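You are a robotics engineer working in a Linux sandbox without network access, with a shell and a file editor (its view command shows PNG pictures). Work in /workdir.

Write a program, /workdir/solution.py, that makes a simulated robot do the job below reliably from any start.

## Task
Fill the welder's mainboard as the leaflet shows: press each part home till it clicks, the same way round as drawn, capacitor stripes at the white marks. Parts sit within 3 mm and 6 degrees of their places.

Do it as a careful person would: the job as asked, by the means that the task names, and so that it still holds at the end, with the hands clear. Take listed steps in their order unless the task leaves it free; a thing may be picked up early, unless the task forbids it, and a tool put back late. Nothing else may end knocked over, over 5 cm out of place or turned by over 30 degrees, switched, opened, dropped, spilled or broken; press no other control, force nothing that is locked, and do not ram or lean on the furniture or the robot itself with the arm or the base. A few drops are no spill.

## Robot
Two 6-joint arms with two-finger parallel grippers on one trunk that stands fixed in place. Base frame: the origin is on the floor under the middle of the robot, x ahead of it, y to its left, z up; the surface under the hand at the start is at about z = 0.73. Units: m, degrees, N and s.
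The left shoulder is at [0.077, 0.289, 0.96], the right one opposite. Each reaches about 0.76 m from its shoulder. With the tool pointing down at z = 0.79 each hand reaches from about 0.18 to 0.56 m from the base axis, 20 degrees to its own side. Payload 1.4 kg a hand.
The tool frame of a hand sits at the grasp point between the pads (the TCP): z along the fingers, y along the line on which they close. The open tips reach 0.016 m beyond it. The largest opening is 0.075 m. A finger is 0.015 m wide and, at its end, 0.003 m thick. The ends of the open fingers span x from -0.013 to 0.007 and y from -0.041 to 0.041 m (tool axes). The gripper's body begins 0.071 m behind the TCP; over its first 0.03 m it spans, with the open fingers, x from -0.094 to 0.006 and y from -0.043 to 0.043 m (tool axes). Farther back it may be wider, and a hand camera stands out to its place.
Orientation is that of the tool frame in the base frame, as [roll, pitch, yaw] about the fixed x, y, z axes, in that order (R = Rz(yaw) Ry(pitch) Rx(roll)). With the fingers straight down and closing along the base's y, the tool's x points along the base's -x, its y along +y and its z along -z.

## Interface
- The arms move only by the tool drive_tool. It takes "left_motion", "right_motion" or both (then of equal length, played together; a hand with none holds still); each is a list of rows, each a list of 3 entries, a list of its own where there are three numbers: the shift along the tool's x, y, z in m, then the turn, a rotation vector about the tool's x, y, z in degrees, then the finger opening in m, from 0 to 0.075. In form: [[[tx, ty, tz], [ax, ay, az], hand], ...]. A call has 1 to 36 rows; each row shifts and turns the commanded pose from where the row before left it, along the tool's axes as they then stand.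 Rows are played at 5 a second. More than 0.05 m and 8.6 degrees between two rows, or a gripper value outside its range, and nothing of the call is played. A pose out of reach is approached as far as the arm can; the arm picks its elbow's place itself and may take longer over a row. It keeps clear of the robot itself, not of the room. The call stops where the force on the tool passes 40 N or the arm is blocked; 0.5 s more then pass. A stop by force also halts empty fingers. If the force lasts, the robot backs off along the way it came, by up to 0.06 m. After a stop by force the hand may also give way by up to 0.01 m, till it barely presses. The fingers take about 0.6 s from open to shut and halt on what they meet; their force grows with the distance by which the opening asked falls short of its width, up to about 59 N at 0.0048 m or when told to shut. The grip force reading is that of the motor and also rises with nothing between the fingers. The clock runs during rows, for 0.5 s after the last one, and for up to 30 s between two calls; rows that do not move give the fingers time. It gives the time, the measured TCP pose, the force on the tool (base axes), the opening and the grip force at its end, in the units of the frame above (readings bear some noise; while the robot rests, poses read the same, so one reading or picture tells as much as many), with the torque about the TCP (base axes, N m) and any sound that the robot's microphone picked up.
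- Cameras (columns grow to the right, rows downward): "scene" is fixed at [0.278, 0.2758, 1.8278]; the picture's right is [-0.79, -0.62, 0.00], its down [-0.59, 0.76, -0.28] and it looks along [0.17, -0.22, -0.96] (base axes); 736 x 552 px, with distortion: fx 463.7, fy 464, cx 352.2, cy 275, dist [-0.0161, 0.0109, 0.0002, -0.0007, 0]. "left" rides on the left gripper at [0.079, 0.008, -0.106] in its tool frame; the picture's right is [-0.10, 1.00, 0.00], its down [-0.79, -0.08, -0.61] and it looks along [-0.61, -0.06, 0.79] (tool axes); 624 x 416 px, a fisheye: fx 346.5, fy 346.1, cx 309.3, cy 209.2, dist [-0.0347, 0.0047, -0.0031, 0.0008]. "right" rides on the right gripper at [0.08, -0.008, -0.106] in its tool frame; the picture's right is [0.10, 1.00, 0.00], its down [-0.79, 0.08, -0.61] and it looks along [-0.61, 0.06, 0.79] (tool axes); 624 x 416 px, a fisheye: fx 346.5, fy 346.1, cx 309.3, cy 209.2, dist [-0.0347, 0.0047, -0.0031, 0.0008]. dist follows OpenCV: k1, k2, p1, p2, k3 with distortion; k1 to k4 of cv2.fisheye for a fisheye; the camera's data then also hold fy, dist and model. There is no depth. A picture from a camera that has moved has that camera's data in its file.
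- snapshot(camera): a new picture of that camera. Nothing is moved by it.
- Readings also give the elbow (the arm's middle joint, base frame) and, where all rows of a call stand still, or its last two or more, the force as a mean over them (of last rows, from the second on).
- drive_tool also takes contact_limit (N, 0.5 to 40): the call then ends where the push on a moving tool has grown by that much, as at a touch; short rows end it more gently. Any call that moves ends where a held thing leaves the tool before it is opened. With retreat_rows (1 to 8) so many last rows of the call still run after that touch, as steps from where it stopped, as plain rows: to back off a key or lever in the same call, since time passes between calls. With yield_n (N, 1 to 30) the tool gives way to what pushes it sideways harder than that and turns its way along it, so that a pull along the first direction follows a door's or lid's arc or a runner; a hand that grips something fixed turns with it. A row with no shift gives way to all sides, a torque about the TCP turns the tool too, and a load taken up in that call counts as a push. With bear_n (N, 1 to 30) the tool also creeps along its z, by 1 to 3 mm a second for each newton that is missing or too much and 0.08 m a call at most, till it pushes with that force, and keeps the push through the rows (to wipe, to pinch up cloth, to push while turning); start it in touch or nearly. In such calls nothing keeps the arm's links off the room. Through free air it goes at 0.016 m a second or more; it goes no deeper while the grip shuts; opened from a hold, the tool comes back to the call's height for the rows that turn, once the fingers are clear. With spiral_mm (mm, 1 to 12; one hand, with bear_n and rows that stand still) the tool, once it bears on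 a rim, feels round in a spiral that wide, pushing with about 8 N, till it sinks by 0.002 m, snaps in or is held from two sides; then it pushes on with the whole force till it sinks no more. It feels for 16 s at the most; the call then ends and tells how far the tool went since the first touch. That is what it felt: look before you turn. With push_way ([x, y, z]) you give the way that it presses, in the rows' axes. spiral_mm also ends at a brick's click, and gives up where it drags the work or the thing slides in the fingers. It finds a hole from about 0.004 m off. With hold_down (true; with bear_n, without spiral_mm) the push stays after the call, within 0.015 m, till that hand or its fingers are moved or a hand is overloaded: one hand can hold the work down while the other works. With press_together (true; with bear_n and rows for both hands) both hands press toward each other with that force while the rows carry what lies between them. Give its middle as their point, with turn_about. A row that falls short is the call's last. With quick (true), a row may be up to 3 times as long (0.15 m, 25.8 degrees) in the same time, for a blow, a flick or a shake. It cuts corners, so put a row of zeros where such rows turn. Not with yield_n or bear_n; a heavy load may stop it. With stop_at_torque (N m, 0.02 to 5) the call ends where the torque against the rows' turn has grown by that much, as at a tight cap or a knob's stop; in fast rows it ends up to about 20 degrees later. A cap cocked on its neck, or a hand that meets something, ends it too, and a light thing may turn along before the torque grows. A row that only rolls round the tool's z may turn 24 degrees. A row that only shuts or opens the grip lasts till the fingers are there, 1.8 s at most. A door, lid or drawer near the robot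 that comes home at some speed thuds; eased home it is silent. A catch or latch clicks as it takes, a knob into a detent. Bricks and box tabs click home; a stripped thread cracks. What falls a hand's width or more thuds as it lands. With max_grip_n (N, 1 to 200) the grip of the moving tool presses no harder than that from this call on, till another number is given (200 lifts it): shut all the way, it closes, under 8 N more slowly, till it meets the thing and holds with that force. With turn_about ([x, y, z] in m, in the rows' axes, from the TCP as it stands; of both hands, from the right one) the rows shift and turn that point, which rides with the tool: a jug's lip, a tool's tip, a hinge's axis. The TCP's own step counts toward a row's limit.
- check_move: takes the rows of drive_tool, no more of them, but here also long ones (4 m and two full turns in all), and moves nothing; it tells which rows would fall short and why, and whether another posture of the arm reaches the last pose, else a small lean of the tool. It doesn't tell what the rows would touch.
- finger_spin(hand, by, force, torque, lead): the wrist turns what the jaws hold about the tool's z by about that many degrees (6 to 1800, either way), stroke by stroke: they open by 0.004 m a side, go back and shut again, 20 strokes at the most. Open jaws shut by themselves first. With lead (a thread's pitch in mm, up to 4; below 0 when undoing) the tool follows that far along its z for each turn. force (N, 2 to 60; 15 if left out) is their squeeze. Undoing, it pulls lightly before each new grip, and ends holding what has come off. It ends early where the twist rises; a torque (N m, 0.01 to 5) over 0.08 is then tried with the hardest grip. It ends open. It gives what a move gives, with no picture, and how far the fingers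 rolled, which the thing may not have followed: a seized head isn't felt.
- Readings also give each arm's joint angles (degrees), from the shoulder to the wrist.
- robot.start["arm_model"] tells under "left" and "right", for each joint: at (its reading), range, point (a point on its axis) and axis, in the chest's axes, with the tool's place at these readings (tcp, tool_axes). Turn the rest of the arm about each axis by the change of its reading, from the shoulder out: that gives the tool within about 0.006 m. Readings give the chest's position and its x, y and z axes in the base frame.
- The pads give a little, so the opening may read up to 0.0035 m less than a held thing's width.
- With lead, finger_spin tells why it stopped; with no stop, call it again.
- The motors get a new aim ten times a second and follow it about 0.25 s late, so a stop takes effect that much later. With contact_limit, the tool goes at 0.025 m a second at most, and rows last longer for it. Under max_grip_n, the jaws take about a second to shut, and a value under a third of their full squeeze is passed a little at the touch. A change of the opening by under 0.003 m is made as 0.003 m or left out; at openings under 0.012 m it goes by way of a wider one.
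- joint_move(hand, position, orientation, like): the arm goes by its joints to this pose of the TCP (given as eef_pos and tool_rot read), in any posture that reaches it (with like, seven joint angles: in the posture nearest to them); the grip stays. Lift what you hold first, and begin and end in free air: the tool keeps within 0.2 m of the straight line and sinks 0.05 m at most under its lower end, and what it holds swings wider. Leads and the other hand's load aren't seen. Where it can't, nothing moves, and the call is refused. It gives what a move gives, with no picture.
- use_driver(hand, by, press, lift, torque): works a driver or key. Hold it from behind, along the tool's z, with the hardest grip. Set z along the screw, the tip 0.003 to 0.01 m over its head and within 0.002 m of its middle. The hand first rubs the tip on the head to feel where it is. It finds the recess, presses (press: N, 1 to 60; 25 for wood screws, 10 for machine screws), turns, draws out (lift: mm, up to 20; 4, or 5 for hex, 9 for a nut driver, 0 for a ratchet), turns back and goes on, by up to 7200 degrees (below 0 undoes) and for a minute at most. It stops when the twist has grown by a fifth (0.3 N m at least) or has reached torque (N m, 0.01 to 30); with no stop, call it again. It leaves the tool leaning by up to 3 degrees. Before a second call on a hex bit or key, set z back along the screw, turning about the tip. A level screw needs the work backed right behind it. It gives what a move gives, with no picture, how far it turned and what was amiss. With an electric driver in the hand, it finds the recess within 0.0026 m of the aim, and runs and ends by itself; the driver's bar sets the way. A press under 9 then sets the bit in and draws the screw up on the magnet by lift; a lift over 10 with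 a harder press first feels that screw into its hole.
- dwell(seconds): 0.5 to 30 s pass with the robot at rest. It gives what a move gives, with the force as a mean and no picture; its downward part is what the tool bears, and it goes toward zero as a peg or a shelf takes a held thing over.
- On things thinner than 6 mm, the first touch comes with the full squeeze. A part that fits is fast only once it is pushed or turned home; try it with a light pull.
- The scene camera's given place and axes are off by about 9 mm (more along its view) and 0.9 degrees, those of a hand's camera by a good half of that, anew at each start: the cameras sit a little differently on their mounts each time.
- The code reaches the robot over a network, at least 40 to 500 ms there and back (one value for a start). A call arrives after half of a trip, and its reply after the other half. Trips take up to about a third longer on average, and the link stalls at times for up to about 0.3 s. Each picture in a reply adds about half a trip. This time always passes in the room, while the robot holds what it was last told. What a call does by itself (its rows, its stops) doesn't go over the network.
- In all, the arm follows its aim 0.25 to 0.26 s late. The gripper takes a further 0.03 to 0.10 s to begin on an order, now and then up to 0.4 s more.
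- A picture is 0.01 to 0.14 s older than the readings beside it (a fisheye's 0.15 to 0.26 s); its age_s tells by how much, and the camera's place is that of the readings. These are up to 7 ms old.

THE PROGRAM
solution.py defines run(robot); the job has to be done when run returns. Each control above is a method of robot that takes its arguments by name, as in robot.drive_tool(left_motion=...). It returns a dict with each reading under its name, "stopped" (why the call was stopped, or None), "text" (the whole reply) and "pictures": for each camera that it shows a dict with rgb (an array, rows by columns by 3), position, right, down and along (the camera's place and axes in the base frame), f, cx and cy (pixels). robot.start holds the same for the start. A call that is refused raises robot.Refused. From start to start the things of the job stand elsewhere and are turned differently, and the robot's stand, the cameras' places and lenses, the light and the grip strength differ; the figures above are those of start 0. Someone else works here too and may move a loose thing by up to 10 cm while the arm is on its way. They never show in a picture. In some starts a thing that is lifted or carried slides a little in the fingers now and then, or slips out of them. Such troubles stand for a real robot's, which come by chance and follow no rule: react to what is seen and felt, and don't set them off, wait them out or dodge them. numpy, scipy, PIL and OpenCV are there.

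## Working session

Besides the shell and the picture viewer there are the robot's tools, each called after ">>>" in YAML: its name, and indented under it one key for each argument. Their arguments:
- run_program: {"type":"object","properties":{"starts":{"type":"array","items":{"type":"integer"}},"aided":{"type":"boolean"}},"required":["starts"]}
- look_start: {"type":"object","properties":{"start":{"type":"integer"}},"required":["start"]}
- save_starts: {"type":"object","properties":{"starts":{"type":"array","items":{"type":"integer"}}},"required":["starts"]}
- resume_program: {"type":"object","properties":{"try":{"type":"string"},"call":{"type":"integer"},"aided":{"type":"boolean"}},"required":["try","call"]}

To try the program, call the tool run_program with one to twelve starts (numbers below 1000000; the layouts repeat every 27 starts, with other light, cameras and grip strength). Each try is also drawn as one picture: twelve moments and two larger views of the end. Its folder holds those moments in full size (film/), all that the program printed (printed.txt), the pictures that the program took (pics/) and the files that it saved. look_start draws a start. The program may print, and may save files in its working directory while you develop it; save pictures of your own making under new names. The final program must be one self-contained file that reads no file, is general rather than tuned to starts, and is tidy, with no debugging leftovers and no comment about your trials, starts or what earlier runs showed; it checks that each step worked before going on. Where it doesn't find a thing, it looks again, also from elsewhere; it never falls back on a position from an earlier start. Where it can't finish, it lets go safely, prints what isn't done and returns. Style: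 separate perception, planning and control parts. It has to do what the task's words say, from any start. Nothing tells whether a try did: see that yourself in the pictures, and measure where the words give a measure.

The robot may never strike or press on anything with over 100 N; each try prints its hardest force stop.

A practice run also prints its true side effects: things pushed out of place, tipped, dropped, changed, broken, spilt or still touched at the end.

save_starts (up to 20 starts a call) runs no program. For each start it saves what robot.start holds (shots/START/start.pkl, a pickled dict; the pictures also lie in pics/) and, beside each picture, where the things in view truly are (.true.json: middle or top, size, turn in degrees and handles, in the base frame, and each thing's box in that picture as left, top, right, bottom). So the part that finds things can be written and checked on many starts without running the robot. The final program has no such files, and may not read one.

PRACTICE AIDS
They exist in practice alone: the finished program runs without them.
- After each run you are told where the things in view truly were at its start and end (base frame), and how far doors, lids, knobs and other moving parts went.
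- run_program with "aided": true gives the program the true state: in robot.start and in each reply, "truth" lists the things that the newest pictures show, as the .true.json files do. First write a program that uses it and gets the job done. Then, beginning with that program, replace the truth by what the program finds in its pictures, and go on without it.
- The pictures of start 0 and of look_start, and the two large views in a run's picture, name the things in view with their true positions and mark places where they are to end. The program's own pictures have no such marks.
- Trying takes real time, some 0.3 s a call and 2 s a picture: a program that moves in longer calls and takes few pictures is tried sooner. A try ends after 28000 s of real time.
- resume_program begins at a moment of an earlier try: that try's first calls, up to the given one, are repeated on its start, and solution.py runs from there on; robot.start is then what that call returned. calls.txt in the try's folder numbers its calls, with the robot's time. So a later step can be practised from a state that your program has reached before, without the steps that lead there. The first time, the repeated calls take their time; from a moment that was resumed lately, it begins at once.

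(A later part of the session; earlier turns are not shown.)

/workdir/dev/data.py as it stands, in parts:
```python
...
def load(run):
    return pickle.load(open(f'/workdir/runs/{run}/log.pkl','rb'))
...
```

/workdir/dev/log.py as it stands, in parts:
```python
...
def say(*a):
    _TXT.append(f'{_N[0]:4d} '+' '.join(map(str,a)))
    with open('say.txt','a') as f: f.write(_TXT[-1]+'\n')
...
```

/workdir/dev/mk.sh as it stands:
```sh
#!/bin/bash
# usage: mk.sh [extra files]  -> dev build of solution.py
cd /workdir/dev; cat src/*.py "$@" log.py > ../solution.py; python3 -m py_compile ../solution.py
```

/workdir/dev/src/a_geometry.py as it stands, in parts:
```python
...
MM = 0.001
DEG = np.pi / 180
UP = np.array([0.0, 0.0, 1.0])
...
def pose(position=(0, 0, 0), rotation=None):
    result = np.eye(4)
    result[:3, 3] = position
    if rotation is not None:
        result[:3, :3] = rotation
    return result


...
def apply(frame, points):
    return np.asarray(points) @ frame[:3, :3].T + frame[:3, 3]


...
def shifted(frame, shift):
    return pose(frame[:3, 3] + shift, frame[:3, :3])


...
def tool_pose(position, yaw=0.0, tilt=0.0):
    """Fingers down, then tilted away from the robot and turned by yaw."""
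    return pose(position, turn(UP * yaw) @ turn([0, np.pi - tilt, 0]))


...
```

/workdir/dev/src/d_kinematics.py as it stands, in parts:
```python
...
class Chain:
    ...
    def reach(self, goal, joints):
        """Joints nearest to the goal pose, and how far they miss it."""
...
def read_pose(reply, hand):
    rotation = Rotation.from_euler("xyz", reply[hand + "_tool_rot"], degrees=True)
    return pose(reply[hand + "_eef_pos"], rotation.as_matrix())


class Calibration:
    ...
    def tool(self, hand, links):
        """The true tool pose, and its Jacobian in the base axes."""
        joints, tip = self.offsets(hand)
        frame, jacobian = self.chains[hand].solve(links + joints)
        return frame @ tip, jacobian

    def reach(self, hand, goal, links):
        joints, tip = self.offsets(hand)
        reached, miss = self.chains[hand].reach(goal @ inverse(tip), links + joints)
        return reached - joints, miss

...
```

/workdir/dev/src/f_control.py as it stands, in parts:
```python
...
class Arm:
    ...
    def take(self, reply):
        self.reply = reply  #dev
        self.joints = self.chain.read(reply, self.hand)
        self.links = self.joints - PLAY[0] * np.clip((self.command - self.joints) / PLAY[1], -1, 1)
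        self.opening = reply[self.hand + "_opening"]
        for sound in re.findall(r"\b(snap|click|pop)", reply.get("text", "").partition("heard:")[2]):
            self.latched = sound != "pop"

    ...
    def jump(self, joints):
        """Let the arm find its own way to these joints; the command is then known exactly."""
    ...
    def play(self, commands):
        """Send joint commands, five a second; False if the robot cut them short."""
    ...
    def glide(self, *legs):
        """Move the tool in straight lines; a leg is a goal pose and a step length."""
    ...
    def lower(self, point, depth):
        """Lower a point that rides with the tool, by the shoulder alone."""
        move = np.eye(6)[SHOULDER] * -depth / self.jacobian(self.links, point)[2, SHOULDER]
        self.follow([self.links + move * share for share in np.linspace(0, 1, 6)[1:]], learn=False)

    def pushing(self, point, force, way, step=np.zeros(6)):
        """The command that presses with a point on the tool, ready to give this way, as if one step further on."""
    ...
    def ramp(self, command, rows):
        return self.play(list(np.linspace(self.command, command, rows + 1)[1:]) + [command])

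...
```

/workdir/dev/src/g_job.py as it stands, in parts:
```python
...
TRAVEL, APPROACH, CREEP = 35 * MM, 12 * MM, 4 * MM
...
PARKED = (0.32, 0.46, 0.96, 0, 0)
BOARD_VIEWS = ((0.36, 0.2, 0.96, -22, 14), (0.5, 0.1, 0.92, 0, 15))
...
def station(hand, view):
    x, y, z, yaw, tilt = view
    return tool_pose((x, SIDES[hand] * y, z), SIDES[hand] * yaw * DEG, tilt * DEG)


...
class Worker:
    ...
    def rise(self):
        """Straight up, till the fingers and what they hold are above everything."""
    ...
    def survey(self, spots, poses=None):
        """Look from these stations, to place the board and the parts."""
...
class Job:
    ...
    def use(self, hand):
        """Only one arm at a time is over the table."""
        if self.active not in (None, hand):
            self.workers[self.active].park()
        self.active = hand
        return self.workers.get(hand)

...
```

View /workdir/start0/pics/000_scene.png

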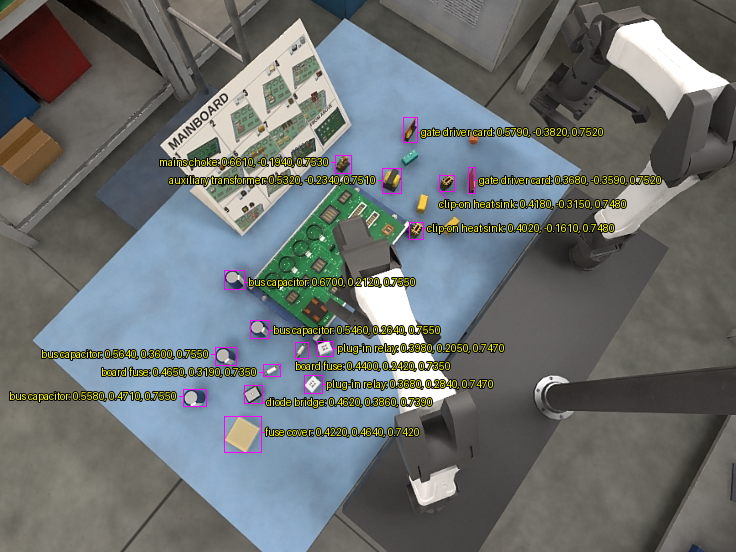

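```bash
cd /workdir; head -230 runs/013_start2/say.txt
```

```text
  29 missing {}
  29 PLAN F1 left tilt 10 cost 0.0 [0.324 0.24  0.728] 
  31 look True [] [ 1.  -0.6 -1.6 -0.2 -0.4 -1.6] 0.66
  33 down [ 1.6 -1.2  1.2  0.  -0.4 -0.2] [-0.3 -0.4 -0.6 -0.2 -0.3 -0.8] 0.61
  35 down [ 3.5 -1.3 -0.4 -0.2 -0.8 -0.5] [ 1.  -0.6 -1.9 -0.3 -0.3  0.2] 0.54
  39 PLAN F1 left tilt 10 cost 0.0 [0.325 0.238 0.726] 
  42 look True [] [ 0.9 -0.1  0.5 -0.3 -0.5  2.3] 0.74
  44 down [ 0.2  0.3  4.6 -0.  -0.1  0.4] [-0.2  0.8 -0.4 -0.1 -0.4 -1.6] 0.6
  46 down [ 1.5  0.5 -1.4 -0.  -0.5 -0.5] [-0.6  0.1 -0.4 -0.2 -0.5 -0.6] 0.59
  51 shut 36.7 [-0.1  0.4 -4.9 -0.1 -0.5 -0.2]
  57 hover  [-2.6 -2.  19.3] [-0.1 -0.8 -0.3] b0.81 p0.47/0.44 8.0 
  59 hover  [-0.7  0.8  7.3] [-15.    1.7   0.3] b0.75 p0.44/0.60 -14.7 SLIP 
  64 aim    [-0.8 -0.1  5.5] [-0.2  0.4  0.3]  
  67 touch  [0.6 1.7 3.7] [-0.9 -0.5  0.2] b0.79 p0.79/0.83 -13.8 
  68 F7     [ 1.9  0.1 -1.3] [-0.3 -0.8 -0.1]  SNAP
  70 end    [-0.4  0.6  1.5] [-0.1  0.3 -0.1] b0.70 p0.85/0.82 -12.3 SNAP
  70 RESULT F1 0
  72 PLAN F2 left tilt 0 cost 7.2 [0.283 0.154 0.732] 
  74 look True [] [ 0.8  0.7 -3.2  0.1 -0.1 -0.6] 0.66
  76 down [-1.1  0.4  2.3  0.3  0.3  0.4] [-0.5  0.4 -0.7  0.1 -0.2  0.7] 0.55
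  78 down [-0.3  0.4 -2.2  0.1 -0.1  0.1] [ 0.2  0.2 -0.9  0.1 -0.3 -0.1] 0.52
  82 PLAN F2 left tilt 0 cost 6.4 [0.284 0.156 0.726] 
  85 look True [] [ 0.5 -0.2 -0.4 -0.   0.1 -0.6] 0.59
  87 down [ 2.9 -1.1  5.7  0.  -0.7  0.1] [ 0.3  0.5 -0.2  0.  -0.3  0.6] 0.49
  92 down [ 2.3 -0.4 -3.7  0.  -0.6 -0.2] [-1.3 -0.5  0.7  0.  -0.3  0.2] 0.55
  96 PLAN F2 left tilt 0 cost 6.4 [0.284 0.156 0.726] 
  99 look True [] [ 1.3  0.3 -1.  -0.  -0.1 -1.3] 0.64
 101 down [ 1.3 -0.   5.9 -0.  -0.3  0.2] [-0.2 -0.2  0.3 -0.  -0.3  1.4] 0.55
 103 down [ 3.  -1.3 -3.8 -0.2 -0.9  0.7] [-1.2  0.9  0.   0.2 -0.3 -0.5] 0.52
 107 PLAN F2 left tilt 0 cost 6.5 [0.284 0.157 0.725] 
 110 look True [] [ 1.3 -0.5 -0.4  0.1 -0.3 -0.2] 0.66
 112 down [ 1.9 -0.3  5.8 -0.  -0.4  0.1] [-0.8 -0.2  0.6  0.1 -0.3  0.3] 0.54
 114 down [ 2.  -0.7 -3.1 -0.1 -0.6  0. ] [-0.8  0.   0.1  0.1 -0.3  0.2] 0.54
 118 PLAN F1 F2 left tilt 20 cost 0.0 [0.357 0.493 0.729] 
 121 look True [] [ 1.9  0.2  2.  -1.2 -1.4 -0.6] 0.93
 123 down [ 0.   1.4  5.3  0.2 -0.1  0.1] [-0.5  0.2  0.3 -0.4 -1.3  0.1] 0.91
 125 down [-0.4 -0.6  4.2  0.1 -0.2 -0. ] [-0.8  0.1  0.  -0.6 -1.6  0. ] 0.73
 126 shut 55.4 [-1.2 -0.2  1.6  0.1 -0.1  0. ]
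 132 hover  [ 1.4  0.6 17.3] [2.  3.9 1.3] b0.83 p0.88/0.88 1.7 
 134 hover  [1.3 1.5 7.3] [3.6 4.  0.5] b0.82 p0.88/0.88 1.7 
 135 aim    [3.8 1.3 7.2] [ 3.5  3.2 -0.1]  
 138 touch  [ 3.4 -0.7  0. ] [ 2.8  3.4 -0.2] b0.82 p0.83/0.83 1.5 
 140 sweep  [ 3.4 -0.6 -0. ] [ 2.6  3.6 -0.2] b0.82 p0.83/0.83 1.5 
 142 sweep  [ 2.9  0.1 -0. ] [ 2.5  3.5 -0.3] b0.83 p0.82/0.82 1.5 
 143 F7     [1.4 0.4 2.8] [-0.1  0.3 -0.1]  
 144 F13    [ 2.6 -0.1  0.7] [-0.4 -0.5 -0.1]  
 145 F19    [ 2.7 -1.7 -2.5] [-0.5 -0.5 -0.1]  
 146 F25    [ 2.2 -4.1 -6.5] [-1.  -0.3 -0.1]  
 147 F31    [  2.1  -5.5 -10. ] [-0.6 -0.2 -0.2]  
 149 end    [0.5 2.3 3.4] [-2.  -0.8 -0.1] b0.83 p0.92/0.92 -1.9 
 154 hover  [ 4.  -2.1 20.1] [4.2 4.5 0.3] b0.84 p0.84/0.84 -1.9 
 156 hover  [4.3 1.5 7.8] [5.  4.6 0.4] b0.83 p0.86/0.86 -1.9 
 157 aim    [ 5.  -0.4  7.4] [4.6 4.2 0.1]  
 160 touch  [ 4.2 -2.8  1.6] [ 3.9  4.6 -0. ] b0.83 p0.76/0.75 -2.0 
 162 sweep  [ 3.2 -2.4  1.6] [ 4.   4.8 -1. ] b0.83 p0.79/0.78 -1.9 
 164 sweep  [-0.7 -0.1 -0.2] [ 3.7  5.2 -0.6] b0.83 p0.80/0.80 -2.2 
 165 F7     [-0.7 -1.1  0.8] [-0.3 -0.   0. ]  
 166 F13    [ 0.9 -2.2 -1.2] [-0.3 -0.1 -0.1]  
 167 F19    [ 0.4 -5.3 -4.4] [-0.5 -0.1 -0.1]  
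 168 F25    [-0.3 -8.2 -9.5] [-0.5  0.1 -0. ]  SNAP
 170 end    [-0.1 -0.5 -0.1] [ 1.8 -0.5 -0.4] b0.81 p0.88/0.88 -1.3 SNAP
 170 RESULT F1 F2 1
 172 PLAN D1 left tilt 20 cost 0.0 [0.316 0.31  0.73 ] 
 174 look True [] [-0.2  2.4  0.9  1.4 -0.7 -0.8] 0.93
 176 down [ 2.  -0.5  1.  -0.1 -0.2 -0.2] [ 0.   0.1  0.4  0.4 -0.6  0.2] 0.9
 179 down [ 2.2 -0.5  1.9 -0.1 -0.4 -0. ] [-0.4 -0.2 -0.3  0.2 -0.5 -0.1] 0.88
 181 shut 33.0 [-0.5 -1.5  0.4  0.   0.1 -0.4]
 187 hover  [ 5.4 -0.5 25.2] [-6.2 -4.5 -0.4] b0.81 p0.82/0.82 -0.3 
 189 hover  [ 2.9 -4.7  9.6] [-7.5 -4.6  0.2] b0.81 p0.83/0.83 -0.4 
 192 aim    [ 4.2 -2.8  7.1] [-7.2 -4.7 -0.2]  
 195 touch  [ 3.1 -3.4  1.9] [-7.6 -4.6 -0.3] b0.79 p0.80/0.81 -0.6 
 197 sweep  [-0.1 -0.3  1.5] [-8.3 -4.6 -0.1] b0.78 p0.80/0.79 -1.2 
 199 sweep  [ 0.1  1.  -0.4] [-8.4 -4.5 -0.3] b0.77 p0.77/0.76 -1.7 
 200 F7     [0.8 1.  1.5] [ 1.1 -0.4  0.4]  
 201 F13    [ 1.6 -1.4 -2.9] [-0.6  0.2 -0.2]  
 202 F19    [ 3.1 -1.6 -4. ] [ 0.  -0.  -0.3]  SNAP
 204 end    [0.1 1.4 0.2] [ 0.1 -0.  -0.3] b0.81 p0.81/0.81 -1.9 SNAP
 204 RESULT D1 0
 206 PLAN K2 left tilt 20 cost 4.8 [0.588 0.234 0.729] 
 208 look True [] [-0.6 -1.4  0.4 -0.4  0.5  1.6] 0.92
 210 down [-1.8 -0.3  0.  -0.2  0.2  0.1] [-0.7  1.1 -0.1  0.4  0.4  1.2] 0.86
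 213 down [-1.8  0.5 -2.5 -0.1  0.4  0.1] [ 0.3  0.2  0.5  0.8 -0.7  0.9] 0.79
 215 shut 29.3 [ 0.1  1.2 -0.7 -0.  -0.  -0.2]
 221 hover  [ 4.3 -2.  22.8] [-7.5 -4.7  0.9] b0.77 p0.84/0.84 0.6 
 223 hover  [ 4.4 -2.  11.2] [-8.2 -5.  -0.4] b0.78 p0.89/0.89 0.2 
 223 aim    [ 4.4 -2.  11.2] [-8.2 -5.  -0.4]  
 226 touch  [ 3.8 -4.5  6.1] [-8.9 -5.2 -0.5] b0.78 p0.87/0.87 -0.1 
 228 sweep  [ 2.3 -2.4  5.1] [-9.4 -5.3 -0.4] b0.78 p0.86/0.86 -0.2 
 230 sweep  [ 0.2 -2.6  2.7] [-10.   -5.4  -1.3] b0.78 p0.86/0.86 -0.5 
 231 F7     [ 1.  -3.6  5.5] [ 1.4 -0.6  0.3]  
 232 F13    [ 1.5 -6.3  0.4] [-0.8  0.1  0. ]  
 233 F19    [ 1.  -6.6 -1.4] [ 0.3 -0.4  0.1]  
 234 F25    [-0.6 -9.8 -8.9] [-1.3  0.2  0.1]  
 235 F31    [  1.5 -10.9  -5.7] [ 0.3 -0.5 -0.1]  
 237 end    [-0.3 -3.1  5. ] [ 3.2 -0.3  0. ] b0.79 p0.86/0.88 5.6 
 242 hover  [ 0.6 -6.5 23.8] [-9.7 -5.9  1. ] b0.80 p0.89/0.89 1.2 
 244 hover  [ 4.8 -4.7  7.3] [-11.4  -6.6  -0. ] b0.79 p0.90/0.90 0.1 
 244 aim    [ 4.8 -4.7  7.3] [-11.4  -6.6  -0. ]  
 247 touch  [ 4.8 -4.5  5.2] [-11.7  -6.6   0. ] b0.79 p0.88/0.88 -0.2 
 249 sweep  [ 3.9 -2.3  4.7] [-12.3  -7.   -0.4] b0.79 p0.89/0.89 0.2 
 251 sweep  [-0.3 -2.5  3.4] [-12.9  -7.   -0.6] b0.80 p0.88/0.88 0.0 
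 252 F7     [ 0.3 -3.7  5.8] [ 2.2 -1.6  0.8]  
 253 F13    [ 0.6 -6.1  0.4] [-0.9 -0.2  0.1]  
 254 F19    [ 1.4 -7.5 -1.7] [ 0.1 -0.6 -0. ]  
 255 F25    [  0.8 -10.3  -8. ] [-1.   0.2 -0.1]  
 256 F31    [ -0.8 -10.9  -7.3] [ 0.3 -0.4  0.1]  
 258 end    [-0.8 -3.5  5.7] [ 3.4  0.1 -0. ] b0.80 p0.87/0.86 1.8 
 263 hover  [ 0.5 -2.4 24.3] [-9.6 -6.   1.2] b0.81 p0.91/0.90 1.6 
 265 hover  [4.3 2.2 9.4] [-11.5  -6.5  -0. ] b0.79 p0.91/0.91 -0.1 
 269 aim    [ 4.2 -1.4  7.4] [-10.7  -7.1  -0.1]  
 272 touch  [ 3.7 -2.7  4.6] [-10.8  -7.2  -0.5] b0.78 p0.89/0.88 -0.1 
 274 sweep  [ 3.5 -2.3  4.4] [-11.3  -7.4  -0.6] b0.79 p0.88/0.88 -0.1 
 276 sweep  [ 0.2 -2.6  2.4] [-11.9  -6.9  -1. ] b0.78 p0.88/0.88 -0.1 
 277 F7     [ 0.2 -3.5  5.9] [ 2.1 -1.6  0.9]  
 278 F13    [ 2.  -6.4  0.5] [-1.  -0.2  0. ]  
 279 F19    [ 2.  -6.8 -0.7] [ 0.  -0.5 -0. ]  
 280 F25    [  0.  -10.9  -9.3] [-1.1 -0.   0. ]  
 281 F31    [  0.3 -12.2  -9.5] [ 0.3 -0.3 -0. ]  
 283 end    [-0.4 -2.7  4.8] [ 2.9 -0.4 -0.4] b0.79 p0.86/0.87 0.7 
 288 hover  [ 3.2 -3.7 24.8] [-11.3  -7.1   0.9] b0.80 p0.91/0.90 1.2 
 290 hover  [ 4.9 -4.1  8.1] [-13.   -7.5   0.2] b0.79 p0.90/0.90 0.2 
 290 aim    [ 4.9 -4.1  8.1] [-13.   -7.5   0.2]  
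 293 touch  [ 5.2 -3.1  4.5] [-13.1  -7.7  -0.2] b0.79 p0.90/0.90 0.1 
 295 sweep  [ 3.8 -2.2  4.2] [-14.   -7.9  -0.4] b0.79 p0.90/0.90 0.1 
 297 sweep  [ 0.3 -2.7  2.3] [-14.5  -7.8  -0.5] b0.79 p0.90/0.90 0.1 
 298 F7     [ 0.7 -3.8  5.7] [ 2.8 -2.   0.9]  
 299 F13    [ 1.2 -6.8  0.5] [-0.9  0.2 -0.2]  
 300 F19    [ 2.6 -7.1 -0.5] [ 0.3 -0.4 -0.2]  
 301 F25    [  1.6 -10.4  -6.5] [-1.2  0.1 -0.1]  SNAP
 303 end    [-0.3 -2.3  2.6] [ 0.1  0.3 -0.1] b0.80 p0.86/0.86 -0.4 SNAP
 303 RESULT K2 3
 305 PLAN K1 left tilt 50 cost 9.9 [0.392 0.164 0.732] DETOUR
 307 look False [] [0. 0. 0. 0. 0. 0.] 0.9
 307 search
 312 PLAN K1 left tilt 50 cost 7.2 [0.392 0.162 0.731] DETOUR
 314 look False [] [0. 0. 0. 0. 0. 0.] 0.86
 314 search
 319 RESULT K1 no plan
 319 PLAN X1 right tilt 15 cost 0.3 [ 0.323 -0.28   0.732] 
 322 look False [('four-way terminal', array([ 0.349, -0.233,  0.73 ]))] [0. 0. 0. 0. 0. 0.] 0.96
 322 PLAN X1 right tilt 20 cost 0.0 [ 0.349 -0.233  0.73 ] 
 325 look True [] [-0.2 -0.8  0.4 -0.1 -0.1 -0.7] 0.85
 327 down [ 0.2 -0.8  1.  -0.  -0.1 -0.3] [-0.1  0.2 -0.2 -0.3  1.6  0. ] 0.84
 329 down [ 0.9  0.   0.5  0.1  0.1 -0.1] [-1.1 -0.2  0.3 -0.5  2.6 -0.7] 0.89
 331 shut 42.1 [ 0.  -0.5  1.3 -0.1 -0.1 -0. ]
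 337 hover  [ 2.6 -2.9 24.4] [-8.3 -3.5  0.1] b0.74 p0.88/0.87 -3.7 
 339 hover  [ 1.6 -1.4 12. ] [-8.1 -3.4  0.1] b0.71 p0.85/0.85 -3.1 
 340 aim    [ 1.4 -1.6  7.8] [-8.4 -3.4  0.1]  
 343 touch  [ 0.4 -1.2  3. ] [-8.9 -3.4 -0.1] b0.70 p0.84/0.86 -4.2 
 345 sweep  [ 0.2 -1.3  3.2] [-9.8 -4.1  0. ] b0.70 p0.84/0.85 -4.3 
 347 sweep  [-0.1 -1.3  3.4] [-9.8 -4.2 -0. ] b0.70 p0.86/0.85 -4.2 
 348 F7     [-0.  -1.5  4.6] [ 0.9  1.5 -0.4]  
 349 F13    [ 0.6 -3.4  0.4] [-1.   0.1 -0.1]  
 350 F19    [ 1.1 -5.  -1.6] [-0.5  0.   0.1]  SNAP
 352 end    [-0.4 -0.7  2.7] [ 0.5  0.5 -0.2] b0.74 p0.70/0.57 -63.1 SNAP
 352 RESULT X1 0
 354 PLAN X2 right tilt 20 cost 0.0 [ 0.544 -0.412  0.731] 
 356 look True [] [ 5.1  0.4 -0.1  0.5  1.1  4.9] 0.93
 358 down [ 0.6  0.9 -1.2  0.2  0.2  0.1] [-0.9 -0.  -0.1  0.3  1.7  0.8] 0.89
 360 down [ 0.2 -0.4 -0.3  0.   0.2  0.3] [-0.1  0.7 -0.3  0.7  2.5 -0.3] 0.87
 362 shut 22.1 [-1.2 -0.4 -0.5 -0.2  0.5 -0.2]
 368 hover  [ 4.3 -0.8 19.1] [-9.6 -6.  -0. ] b0.77 p0.93/0.95 -4.3 
 370 hover  [ 5.  -2.5  8.4] [-9.  -5.4  0.1] b0.74 p0.91/0.92 -5.1 
 371 aim    [ 3.  -2.4  8.3] [-8.6 -5.7  0.1]  
 374 touch  [ 3.  -2.8  4.2] [-9.5 -6.   0.2] b0.72 p0.88/0.90 -5.5 
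 376 sweep  [ 0.  -1.1  2.2] [-9.9 -6.6 -0.6] b0.73 p0.92/0.93 -4.9 
 378 sweep  [-0.2 -0.8  2. ] [-10.   -6.6  -0.6] b0.75 p0.92/0.93 -4.9 
 379 F7     [-0.4 -1.1  3.4] [1.3 0.6 0.1]  
 380 F13    [ 2.1 -2.2  0. ] [-0.6 -0.3 -0. ]  
 381 F19    [ 2.  -6.3 -4.3] [-1.  -0.5  0.3]  SNAP
 383 end    [ 0.2 -0.8  1.9] [ 3.7 -0.5  0.2] b0.76 p0.78/0.61 -29.5 SNAP
 383 RESULT X2 0
 385 PLAN C5 right tilt 30 cost 0.5 [ 0.549 -0.21   0.729] 
 387 look True [] [-2.4  0.4  0.7  1.3 -2.2  3.1] 0.9
 389 down [ 1.  -0.8  0.5  0.  -0.2 -0.1] [-0.4 -0.5 -0.5  0.3 -0.6  0. ] 0.84
 391 down [ 0.1 -1.3 -0.5 -0.1  0.  -0.1] [-0.3  0.2  0.3 -1.   2.9  1.1] 0.84
 394 shut 39.1 [-0.2 -0.5  0.3  0.6  0.1  0.1]
 400 hover  [-1.4 -2.  22. ] [-7.2  2.8 -0.3] b0.69 p0.84/0.84 -12.8 
 402 hover  [-3.2 -3.1 10.9] [-10.3   3.5   0.2] b0.70 p0.78/0.84 -7.0 
 403 aim    [-4.4 -2.1  8.1] [-10.3   3.7  -0.1]  
 406 touch  [-3.2 -2.6  3.1] [-10.    3.3  -0. ] b0.68 p0.78/0.83 -11.6 
 408 sweep  [-0.6  1.4  1.8] [-10.6   3.5   0.6] b0.65 p0.77/0.83 -7.1 
 410 sweep  [-0.1  1.5  1.6] [-10.6   3.4   0.8] b0.69 p0.78/0.83 -7.4 
 411 F7     [-0.1 -0.4  1.2] [ 1.3  1.7 -0. ]  
 412 F13    [ 0.2 -3.8 -2.5] [-0.7 -0.2  0.2]  
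 413 F19    [-0.6 -4.1 -4.3] [-0.3  0.2  0.3]  SNAP
 415 end    [ -0.9 -14.   -2.7] [-33.4   0.4  -1.6] b0.54 p0.52/0.65 -35.2 SLIP SNAP
 415 RESULT C5 0
 417 PLAN C6 right tilt 20 cost 0.0 [ 0.382 -0.279  0.727] 
 419 look True [] [-0.8  1.   1.8  0.  -1.1  2.1] 0.83
 421 down [ 0.2  0.6  1.2  0.  -0.5  0.1] [-0.6  0.3 -0.1 -0.4 -0.5 -0. ] 0.82
 423 down [ 0.8  1.1  1.6  0.4 -0.1 -0. ] [-0.4  0.1 -0.5  1.4  3.4  0.5] 0.8
 425 shut 39.1 [-0.1  0.1  0.7  0.2 -0.1  0.1]
 431 hover  [-2.5 -5.2 24.4] [-10.7   2.1  -0.8] b0.66 p0.83/0.83 -7.2 
 433 hover  [-2.7 -5.3  3.5] [-11.    3.3   0.2] b0.62 p0.82/0.82 -7.3 
 435 aim    [-3.8 -2.3  7.2] [-10.3   3.7  -0.1]  
 438 touch  [-2.5 -4.4  2.7] [-10.7   3.3  -0.5] b0.62 p0.81/0.81 -7.3 
 440 sweep  [-0.3  0.9  1. ] [-9.5  3.4 -0. ] b0.59 p0.88/0.85 -7.6 
 442 sweep  [-0.3  1.2  0.9] [-9.5  3.3  0.4] b0.59 p0.88/0.85 -7.6 
 443 F7     [-0.5  0.3 -0.1] [1.3 0.9 0. ]  
 444 F13    [-0.9 -2.5 -2.7] [-0.5 -0.2  0.3]  
 445 F19    [-2.6 -2.7 -4.1] [0.1 0.3 0.2]  SNAP
 447 end    [-0.6  1.4 -1. ] [1.1 0.6 0.4] b0.60 p0.83/0.71 -15.1 SNAP
 447 RESULT C6 0
 449 PLAN Q1 right tilt 25 cost 0.2 [ 0.476 -0.213  0.727] 
 451 look True [] [-2.4 -0.5 -0.2  0.4 -0.3  0.6] 0.97
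 453 down [ 0.4  0.8 -0.2 -0.1 -0.1  0.4] [-1.6  0.1 -0.1 -0.1 -0.3 -0.1] 0.96
 455 down [-1.5  0.6 -0.5  0.1  0.3  0.2] [ 0.2  0.1  1.  -0.1 -0.2 -0.5] 0.96
 457 shut 31.0 [ 0.2 -0.   0.2 -0.2 -0.1  0.2]
 463 hover  [ 7.5 -6.1 32.7] [11.3  5.1 -0.8] b0.65 p0.90/0.62 -22.3 
 465 hover  [ 4.6 -0.4 28.6] [13.7  5.7 -0.5] b0.63 p0.82/0.57 -23.6 
 466 aim    [ 3.1 -2.9 24.4] [13.   6.1 -0.2]  
 469 touch  [ 3.4 -3.1 19.2] [12.5  5.8  0.1] b0.62 p0.88/0.68 -13.4 
 471 sweep  [ 0.5 -7.9 18.8] [10.4  5.6  0.1] b0.62 p0.51/0.49 -11.5 
 473 sweep  [ 0.5 -8.7 19. ] [ 9.   5.2 -0.5] b0.61 p0.53/0.46 -9.7 
 474 F7     [ 0.1 -9.5 12.5] [ 0.6  0.9 -0.3]  
 476 end    [-0.1 -8.4 13.2] [1.  1.2 0.6] b0.64 p0.54/0.59 -11.2 
 481 hover  [ 6.2  3.5 39.8] [15.6  9.9  3.4] b0.51 p0.69/0.73 3.8 
 483 hover  [  3.7 -10.8  24.4] [15.1  5.9 -1.1] b0.46 p0.69/0.57 -8.7 
 487 aim    [ 2.9 -5.8 24.3] [15.   6.9 -0.1]  
 490 touch  [  4.3 -11.5  15.9] [13.8  8.1 -2.3] b0.40 p0.53/0.44 -4.1 
 492 sweep  [  3.2 -20.9  17.3] [12.5  8.  -1.3] b0.41 p0.45/0.25 -22.1 
 494 sweep  [ -3.4 -26.9  18.5] [11.8  9.4 -1.1] b0.44 p0.52/0.49 -8.3 
 495 F7     [ -4.2 -39.8  20.9] [-1.6  1.5  0.7]  
 497 end    [ -0.3 -40.7  12.6] [-3.  -2.3 -1.8] b0.57 p0.55/0.55 -8.6 
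 502 hover  [ 3.7 -0.2 35.8] [16.1  8.4  1.3] b0.52 p0.76/0.72 0.8 
 504 hover  [ 1.9 -0.9 27.2] [20.5  8.   0.2] b0.53 p0.53/0.65 6.7 SLIP 
 506 aim    [ 1.4 -0.2 26. ] [15.4  8.1 -0.1]  
 509 touch  [ 2.2 -1.8 18. ] [15.7  7.9 -1.4] b0.45 p0.74/0.50 -11.9 
 511 sweep  [ 2.7 -1.2 19. ] [15.3  6.7 -1. ] b0.46 p0.75/0.57 -12.3 
```

```bash
cd /workdir
grep -h '!!' runs/013_start*/say.txt | cut -c6-60 | sort | uniq -c | sort -rn | head; cd dev; cat logs.py tr.py lib.py; grep -l spiral *.py; python3 - <<'E'
from logs import *
from tr import *
st,L=load('013_start0')
k=0
for t,n,o in L:
    if t=='call' and o['reply'].get('stopped'):
        print(n,len(list(o['args'].values())[0]),o['reply']['stopped'],'|',o['reply']['text'][:700].replace('\n',' / ')); k+=1
        if k>3: break
E
```

```text
     38 !! stopped in row 7 (right hand): the arm was blocked; 
     26 !! stopped in row 6 (right hand): the arm was blocked; 
     22 !! stopped in row 7 (left hand): the arm was blocked; t
     19 !! None ['out of reach, approached as far as the arm ca
     19 !! None ["out of reach, approached as far as the arm ca
     18 !! stopped in row 3 (right hand): the arm was blocked; 
     16 !! stopped in row 8 (right hand): the arm was blocked; 
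     10 !! stopped in row 7 (right hand): the arm was blocked (
      7 !! stopped in row 8 (left hand): the arm was blocked; t
      7 !! stopped in row 7 (left hand): the force on the tool 
from lib import *
import os
def views(run):
    st,L=load(run); out=[]
    P=[p for p in sorted(glob.glob(f'/workdir/runs/{run}/pics/*.png'),key=lambda p:int(os.path.basename(p).split('_')[0])) if not os.path.basename(p).startswith('000')]
    calls={n:k for t,n,k in L if t=='call'}; shots=[n for n in calls if calls[n]['name']=='snapshot']
    P=P[len(P)-len(shots):]; files=dict(zip(shots,P))
    for t,n,k in L:
        if t=='view' and n in files: out.append(dict(k,n=n,run=run,file=files[n]))
    return st,L,out
def mkview(st,v,tool=None,mount=None,_c={}):
    h=v['hand']; key=(v['run'],h)
    if key not in _c: _c[key]=(Lens(st['pictures'][h]),Gripper(h))
    lens,g=_c[key]
    return View(lens,np.ascontiguousarray(cv2.imread(v['file'])[:,:,::-1]),v['tool'] if tool is None else tool,v['mount'] if mount is None else mount,g.pieces(v['opening']))
def up(a): return np.clip(a,0,255).astype(np.uint8)[::-1,::-1,::-1]
from ov import *
NM={'bus capacitor':CAPACITOR,'auxiliary transformer':TRANSFORMER,'mains choke':CHOKE,'plug-in relay':RELAY,'diode bridge':BRIDGE,'clip-on heat sink':HEAT_SINK,'gate driver card':CARD,'board fuse':FUSE,'fuse cover':COVER,'snubber capacitor':SNUBBER}
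TB=upright((.528,.02,.7605),-90*DEG)
def truths(run):
    st,L=load(run); out={}
    for t,n,k in L:
        if t=='call' and k['name']=='snapshot' and 'truth' in k['reply']: out[n]=k['reply']['truth']
    return out
if __name__=='__main__':
  for s in (0,1,3,4):
    run=f'011_start{s}'; st,O=obs(run); T=truths(run)
    if s==0: print(T[O[3]['n']][:2] if isinstance(T[O[3]['n']],list) else T[O[3]['n']])
    print({o['name'] for t in T.values() for o in t})
    R={}
    for o in O:
        kind=KINDS[o['kind']]; est=TB@inverse(o['board'])@o['part']; c=apply(est,kind.middle); cam=(TB@inverse(o['board']))[:3,3]
        C=[t for t in T[o['n']] if NM.get(t['name']) is kind]
        if not C: continue
        t=min(C,key=lambda t:np.linalg.norm(t['centre']-c)); d=(c-t['centre'])*1e3
        if np.linalg.norm(d)>20: continue
        ray=(c-cam)/np.linalg.norm(c-cam); side=np.cross(UP,ray); side/=np.linalg.norm(side)
        R.setdefault(kind.name,[]).append([d@ray,d@side,d@np.cross(ray,side),yaw_of(est)/DEG-t['yaw'],lean_of(est)/DEG-t['tilt']])
    for k,v in R.items(): print(s,k.ljust(14),len(v),np.median(v,0),np.std(v,0))
import glob,pickle,sys
for _f in sorted(glob.glob('/workdir/dev/src/*.py')): exec(compile(open(_f).read(),_f,'exec'))
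from data import *
np.set_printoptions(precision=2,suppress=True,linewidth=220)
exp2.py
175 3 stopped in row 3 (left hand): the arm was blocked (hand on something outside); the commanded pose is now the measured one | clock: 299.0 / left_eef_pos: [0.5287, 0.055, 0.7854] / left_tool_rot: [178.9, 23.0, 177.3] / left_force: [-3.1, 1.9, 4.4] / left_ft_torque: [0.06, 0.01, 0.01] / left_opening: 0.0329 / left_finger_force: 58.7 / left_joint angles: [29.1, 57.4, 0.0, 64.2, 38.0, 101.0, 24.6] / left_elbow: [0.272, 0.1822, 1.102] / right_eef_pos: [0.3136, -0.4631, 0.9635] / right_tool_rot: [-179.0, -4.5, -177.5] / right_force: [-0.2, 0.2, 0.5] / right_ft_torque: [-0.01, -0.02, 0.02] / right_opening: 0.0 / right_finger_force: 45.8 / right_joint angles: [-26.9, 17.8, 0.0, 88.6, 77.0, 93.1, -29.4] / right_elbow: [0.15, -0.346, 1.211] / left joints allow a turn about the tool's z of: [140.0, -90.0] / chest position: [-0.0001, 0.0001, 0.9599] / chest axes:
224 3 stopped in row 3 (left hand): the arm was blocked (hand on something outside); the commanded pose is now the measured one | clock: 369.9 / left_eef_pos: [0.5285, 0.0547, 0.786] / left_tool_rot: [178.9, 24.2, 177.3] / left_force: [-3.5, 2.2, 4.3] / left_ft_torque: [0.07, 0.0, 0.0] / left_opening: 0.0329 / left_finger_force: 59.0 / left_joint angles: [29.3, 56.3, 0.0, 66.4, 35.9, 101.6, 24.7] / left_elbow: [0.2691, 0.1828, 1.1069] / right_eef_pos: [0.3137, -0.463, 0.9635] / right_tool_rot: [-179.0, -4.5, -177.4] / right_force: [-0.5, 0.8, -0.8] / right_ft_torque: [0.04, -0.02, 0.02] / right_opening: 0.0 / right_finger_force: 45.7 / right_joint angles: [-26.9, 17.8, 0.0, 88.6, 77.0, 93.1, -29.4] / right_elbow: [0.15, -0.346, 1.211] / left joints allow a turn about the tool's z of: [140.0, -90.0] / chest position: [-0.0001, 0.0001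, 0.9599] / chest axes: 
353 3 stopped in row 3 (left hand): the arm was blocked; the commanded pose is now the measured one | clock: 577.6 / left_eef_pos: [0.5257, 0.1559, 0.7919] / left_tool_rot: [178.0, 37.1, 177.2] / left_force: [-1.3, 0.2, 4.6] / left_ft_torque: [0.13, 0.59, 0.04] / left_opening: 0.029 / left_finger_force: 58.7 / left_joint angles: [20.1, 38.6, 0.0, 103.0, 3.0, 102.3, 14.0] / left_elbow: [0.2329, 0.2361, 1.166] / right_eef_pos: [0.3138, -0.463, 0.9636] / right_tool_rot: [-179.0, -4.5, -177.4] / right_force: [0.2, 0.4, 0.2] / right_ft_torque: [0.02, 0.01, 0.01] / right_opening: 0.0 / right_finger_force: 44.7 / right_joint angles: [-26.9, 17.8, 0.0, 88.6, 77.1, 93.1, -29.4] / right_elbow: [0.15, -0.346, 1.211] / left joints allow a turn about the tool's z of: [130.0, -100.0] / chest position: [-0.0001, 0.0001, 0.9599] / chest axes: [
466 3 stopped in row 3 (right hand): the arm was blocked; the commanded pose is now the measured one | clock: 753.1 / left_eef_pos: [0.3293, 0.4687, 0.9649] / left_tool_rot: [177.7, -0.1, 176.2] / left_force: [0.7, -0.3, 0.4] / left_ft_torque: [-0.02, 0.01, 0.0] / left_opening: 0.038 / left_finger_force: 0.1 / left_joint angles: [-27.0, 17.1, 0.0, 88.2, 73.5, 92.0, -30.8] / left_elbow: [0.1468, 0.344, 1.212] / right_eef_pos: [0.463, 0.0733, 0.7895] / right_tool_rot: [-178.8, 34.5, -177.6] / right_force: [1.3, 0.7, 3.9] / right_ft_torque: [-0.1, 0.14, -0.11] / right_opening: 0.0391 / right_finger_force: 59.0 / right_joint angles: [47.3, 56.7, 0.0, 67.2, 31.1, 114.5, 39.8] / right_elbow: [0.2229, -0.1231, 1.105] / right joints allow a turn about the tool's z of: [80.0, -160.0] / chest position: [-0.0001, 0.0, 0.9599] / chest axes: 
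```

```bash
cd /workdir; grep -l spiral runs/*/solution.py; grep -h -i "spiral\|bear" runs/00[78]_start*/printed.txt runs/01[012]*/printed.txt | head -20; cat runs/013_start2/printed.txt | tail -30; sed -n 1,12p runs/013_start2/calls.txt | cut -c1-200
```

```text
runs/008_start0/solution.py
runs/008_start1/solution.py
runs/008_start2/solution.py
Not seated: F2, K1, Q1, L1, C4, C3, C2, C1
cpu 581 F1:F2:1 K2:3 K1:no:plan Q1:put:back Q1:put:back Q1:put:back G1:put:back L1:put:back L1:put:back L1:put:back L1:put:back T1:put:back T1:put:back C4:put:back
1 5.6 s joint_move
2 6.8 s dwell
3 7.7 s joint_move
4 8.8 s dwell
5 11.6 s drive_tool
6 11.7 s snapshot
7 16.1 s drive_tool
8 16.2 s snapshot
9 19.1 s drive_tool
10 19.2 s snapshot
11 28.6 s drive_tool
12 28.7 s snapshot
```

```bash
cd /workdir; cat dev/exp2.py | head -90; for s in 0 1 2; do echo; cat runs/008_start$s/printed.txt | cut -c1-260| head -40; done
```

```text
import pickle
LOG=[]
class Both:
    def __init__(s,robot):
        s.robot=robot; s.H=('left','right'); s.ch={h:Chain(robot.start,h) for h in s.H}; s.q={h:s.ch[h].read(robot.start,h) for h in s.H}; s.cmd={h:s.q[h].copy() for h in s.H}; s.open=0.0; s.tag=''
    def note(s,r):
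        s.r=r; s.q={h:s.ch[h].read(r,h) for h in s.H}; LOG.append((s.tag,{h:s.cmd[h].copy() for h in s.H},s.q,{a:b for a,b in r.items() if a not in('pictures','truth')}))
    def jump(s,h,T):
        s.cmd[h],e=s.ch[h].reach(T,s.q[h]); assert e<1e-3,e
        s.robot.joint_move(hand=h,position=T[:3,3].tolist(),orientation=Rotation.from_matrix(T[:3,:3]).as_euler('xyz',degrees=True).tolist())
        s.note(s.robot.dwell(seconds=0.6))
    def send(s,C,**kw):
        for h,cmds in C.items():
            rows=[];T=s.ch[h].forward(s.cmd[h])
            for c in cmds:
                N=s.ch[h].forward(c); d=step_between(T,N); T=N
                rows.append([d[:3].tolist(),np.degrees(d[3:]).tolist(),s.open])
            s.cmd[h]=cmds[-1].copy(); kw[h+'_motion']=rows
        s.note(s.robot.drive_tool(**kw))
    def ramp(s,goal,n,hold=0,**kw): s.send({h:[s.cmd[h]+(g-s.cmd[h])*min(1,(k+1)/n) for k in range(n+hold)] for h,g in goal.items()},**kw)
def run(robot):
    try: body(robot)
    finally: pickle.dump((robot.start,LOG),open('log.pkl','wb'))
def body(robot):
    rng=np.random.default_rng(1); B=Both(robot); H=B.H
    v=int(abs(robot.start['left_eef_pos'][0])*1e4)%2
    T={'left':tool_pose((.59,.13,.86),0,32*DEG) if v else tool_pose((.47,.15,.85),0,10*DEG),'right':tool_pose((.47,-.13,.85),0,10*DEG) if v else tool_pose((.59,-.12,.86),0,32*DEG)}
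    for h in H: B.jump(h,T[h])
    q0={h:B.cmd[h].copy() for h in H}; A=np.radians([1.2,3.4,2.6,2.4,2.4,2.4])
    B.tag='pre'; B.ramp({h:q0[h]-A for h in H},8,2)
    B.tag='loop'
    for f in np.r_[np.linspace(-1,1,33)[1:],np.linspace(1,-1,33)[1:]]: B.ramp({h:q0[h]+A*f for h in H},1)
    band=np.radians([[-.42,-2.4,-1.3,-1.1,-1.0,-.88],[.42,1.7,1.1,1.1,1.0,.88]])
    for name,a,n in (('P1',[.3,.5,.8,.8,.8,.8],3),('P2',[.3,.5,.8,.8,.8,.8],9),('P3',[.7,1.2,1.8,1.8,1.8,1.8],6)):
        for sg in (1,-1):
            a_=np.radians(a)*sg; s1=int(sg>0)
            for i in range(5):
                C={}
                for h in H:
                    g=B.ch[h].reach(shifted(T[h],rng.normal(size=3)*.002),q0[h])[0]
                    back=g-a_+band[1-s1]; edge=g-a_+band[s1]*.8; end=g+band[s1]
                    C[h]=[(B.cmd[h]+back)/2,back,back,back,(back+edge)/2,edge]+[edge+(end-edge)*(k+1)/n for k in range(n)]+[end]
                B.tag=name+'%+d'%sg; B.send(C)
    B.tag='pre'
    B.jump('right',tool_pose((.35,-.35,.9),0,10*DEG))
    h='left'; P=np.array([.50,.07,0]); tl=25*DEG
    B.jump(h,tool_pose(P+UP*.86,0,tl)); ik=lambda z:B.ch[h].reach(tool_pose(P+UP*z,0,tl),B.cmd[h])[0]
    B.ramp({h:ik(.80)},8,1)
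    B.tag='down'
    for z in np.arange(.796,.735,-.004):
        B.ramp({h:ik(z)},2)
        if B.r['stopped'] or B.r['left_force'][2]>25: break
    B.tag='up'; B.ramp({h:ik(.81)},6,1)
    B.tag='limit'; B.ramp({h:ik(.74)},8,contact_limit=8)
    B.tag='still'; B.send({h:[B.cmd[h]]*3})
    B.tag='bear'; B.send({h:[B.cmd[h]]*20},bear_n=20,push_way=(B.ch[h].forward(B.q[h])[:3,:3].T@-UP).tolist())
    B.tag='still'; B.send({h:[B.cmd[h]]*3})
    B.tag='spiral'; B.send({h:[B.cmd[h]]*10},bear_n=20,spiral_mm=5,push_way=(B.ch[h].forward(B.q[h])[:3,:3].T@-UP).tolist())
    B.tag='still'; B.send({h:[B.cmd[h]]*3})
    B.tag='after'; B.ramp({h:ik(.80)},6,2); B.ramp({h:ik(.79)},6,2)
```

```bash
cd /workdir/dev; cat > exp7.py <<'E'


def run(robot):
    job = Job(robot)
    for hand, worker in job.workers.items():
        worker.arm.jump(worker.arm.reach(station(hand, PARKED))[0])
    hand = "right"
    w = job.use(hand); w.survey(BOARD_VIEWS); arm = w.arm
    tip = np.array([0, 0, 16 * MM])
    def show(tag):
        r = arm.reply
        t = r["text"]; extra = [l for l in t.split("\n") if not re.match(r"(left|right|chest|clock)", l)]
        say(tag, r["clock"], "F", r[hand + "_force"], "z", round(apply(arm.tool(), tip)[2] * 1e3, 1), "lead", ((arm.command - arm.joints) / DEG).round(1), r["stopped"], extra)
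    for right in (-56, 60):
        p = apply(job.scene.board, [right * MM, -30 * MM, 0])
        T = tool_pose(p, 0, 25 * DEG) @ pose(-tip)
        def touch():
            w.rise(); arm.glide((shifted(T, UP * 70 * MM), TRAVEL), (shifted(T, UP * 6 * MM), APPROACH))
            arm.lower(tip, 10 * MM); arm.ramp(arm.pushing(tip, -4 * UP, -UP), 3); show("touch")
        def way(): return (arm.tool()[:3, :3].T @ -UP).round(3).tolist()
        still = [[0, 0, 0], [0, 0, 0], 0]
        def free():
            arm.in_step = False
            arm.aim = read_pose(arm.reply, hand); arm.command = arm.joints
            arm.jump(arm.reach(shifted(T, UP * 70 * MM))[0])
        touch()
        for F in (13, 19):
            arm.ramp(arm.pushing(tip, -F * UP, -UP), 4); show(f"F{F}")
        for n in (5, 15):
            arm.take(robot.drive_tool(right_motion=[still] * n, bear_n=30, push_way=way())); show(f"bear{n}")
        arm.take(robot.dwell(seconds=0.5)); show("dwell")
        free(); touch()
        arm.take(robot.drive_tool(right_motion=[still] * 30, bear_n=30, push_way=way(), hold_down=True)); show("bear hold")
        arm.take(robot.drive_tool(right_motion=[still] * 20, bear_n=30, push_way=way(), hold_down=True)); show("bear hold")
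        arm.take(robot.dwell(seconds=0.5)); show("dwell")
        free(); touch()
        arm.take(robot.drive_tool(right_motion=[still] * 10, bear_n=30, spiral_mm=2, push_way=way())); show("spiral")
        free()
        for F, n in ((25, 1), (25, 2), (31, 1), (31, 2), (31, 3), (36, 1)):
            touch()
            arm.ramp(arm.pushing(tip, -19 * UP, -UP), 6); show("F19")
            base = arm.command; top = arm.pushing(tip, -F * UP, -UP)
            arm.play([top] * n); show(f"pulse {F} {n}")
            if not arm.in_step: continue
            arm.play([base] * 2); show("back")
            if not arm.in_step: continue
            arm.ramp(arm.links + arm.friction.mean(axis=0), 6)
    w.rise()
E
./mk.sh exp7.py
```

```text
(no output)
```

>>> run_program:
  starts: [0]

```text
start 0: the program ran to its end; ended at 332 s after 160 calls; force stops 1, the hardest at 40 N; side effects: none; picture: runs/014_start0/film.png
truly, at the start (base frame, m): bus capacitor middle [0.546, 0.264, 0.755], turned -77.0 degrees; bus capacitor middle [0.67, 0.212, 0.755], turned -53.0 degrees; bus capacitor middle [0.564, 0.36, 0.755], turned -100.0 degrees; bus capacitor middle [0.558, 0.471, 0.755], turned -115.0 degrees; auxiliary transformer middle [0.532, -0.234, 0.751], turned -78.0 degrees; mains choke middle [0.661, -0.194, 0.753], turned -91.0 degrees; plug-in relay middle [0.398, 0.205, 0.747], turned -120.0 degrees; plug-in relay middle [0.368, 0.284, 0.747], turned -96.0 degrees; diode bridge middle [0.462, 0.386, 0.739], turned -110.0 degrees; clip-on heat sink middle [0.402, -0.161, 0.748], turned -86.0 degrees; clip-on heat sink middle [0.418, -0.315, 0.748], turned -100.0 degrees; gate driver card middle [0.368, -0.359, 0.752], turned -54.0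 degrees; gate driver card middle [0.579, -0.382, 0.752], turned -83.0 degrees; board fuse middle [0.465, 0.319, 0.735], turned -112.0 degrees; board fuse middle [0.44, 0.242, 0.735], turned -84.0 degrees; fuse cover middle [0.422, 0.464, 0.742], turned -81.0 degrees
truly, at the end (base frame, m): bus capacitor middle [0.546, 0.264, 0.755], turned -77.0 degrees; bus capacitor middle [0.67, 0.212, 0.755], turned -53.0 degrees; bus capacitor middle [0.564, 0.36, 0.755], turned -100.0 degrees; bus capacitor middle [0.558, 0.471, 0.755], turned -115.0 degrees; auxiliary transformer middle [0.532, -0.234, 0.751], turned -78.0 degrees; mains choke middle [0.661, -0.194, 0.753], turned -91.0 degrees; plug-in relay middle [0.398, 0.205, 0.747], turned -120.0 degrees; plug-in relay middle [0.368, 0.284, 0.747], turned -96.0 degrees; diode bridge middle [0.462, 0.386, 0.739], turned -110.0 degrees; clip-on heat sink middle [0.402, -0.161, 0.748], turned -86.0 degrees; clip-on heat sink middle [0.418, -0.315, 0.748], turned -100.0 degrees; gate driver card middle [0.368, -0.359, 0.752], turned -54.0 degrees; gate driver card middle [0.579, -0.382, 0.752], turned -83.0 degrees; board fuse middle [0.465, 0.319, 0.735], turned -112.0 degrees; board fuse middle [0.44, 0.242, 0.735], turned -84.0 degrees; fuse cover middle [0.422, 0.464, 0.742], turned -81.0 degrees
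cpu 9
```

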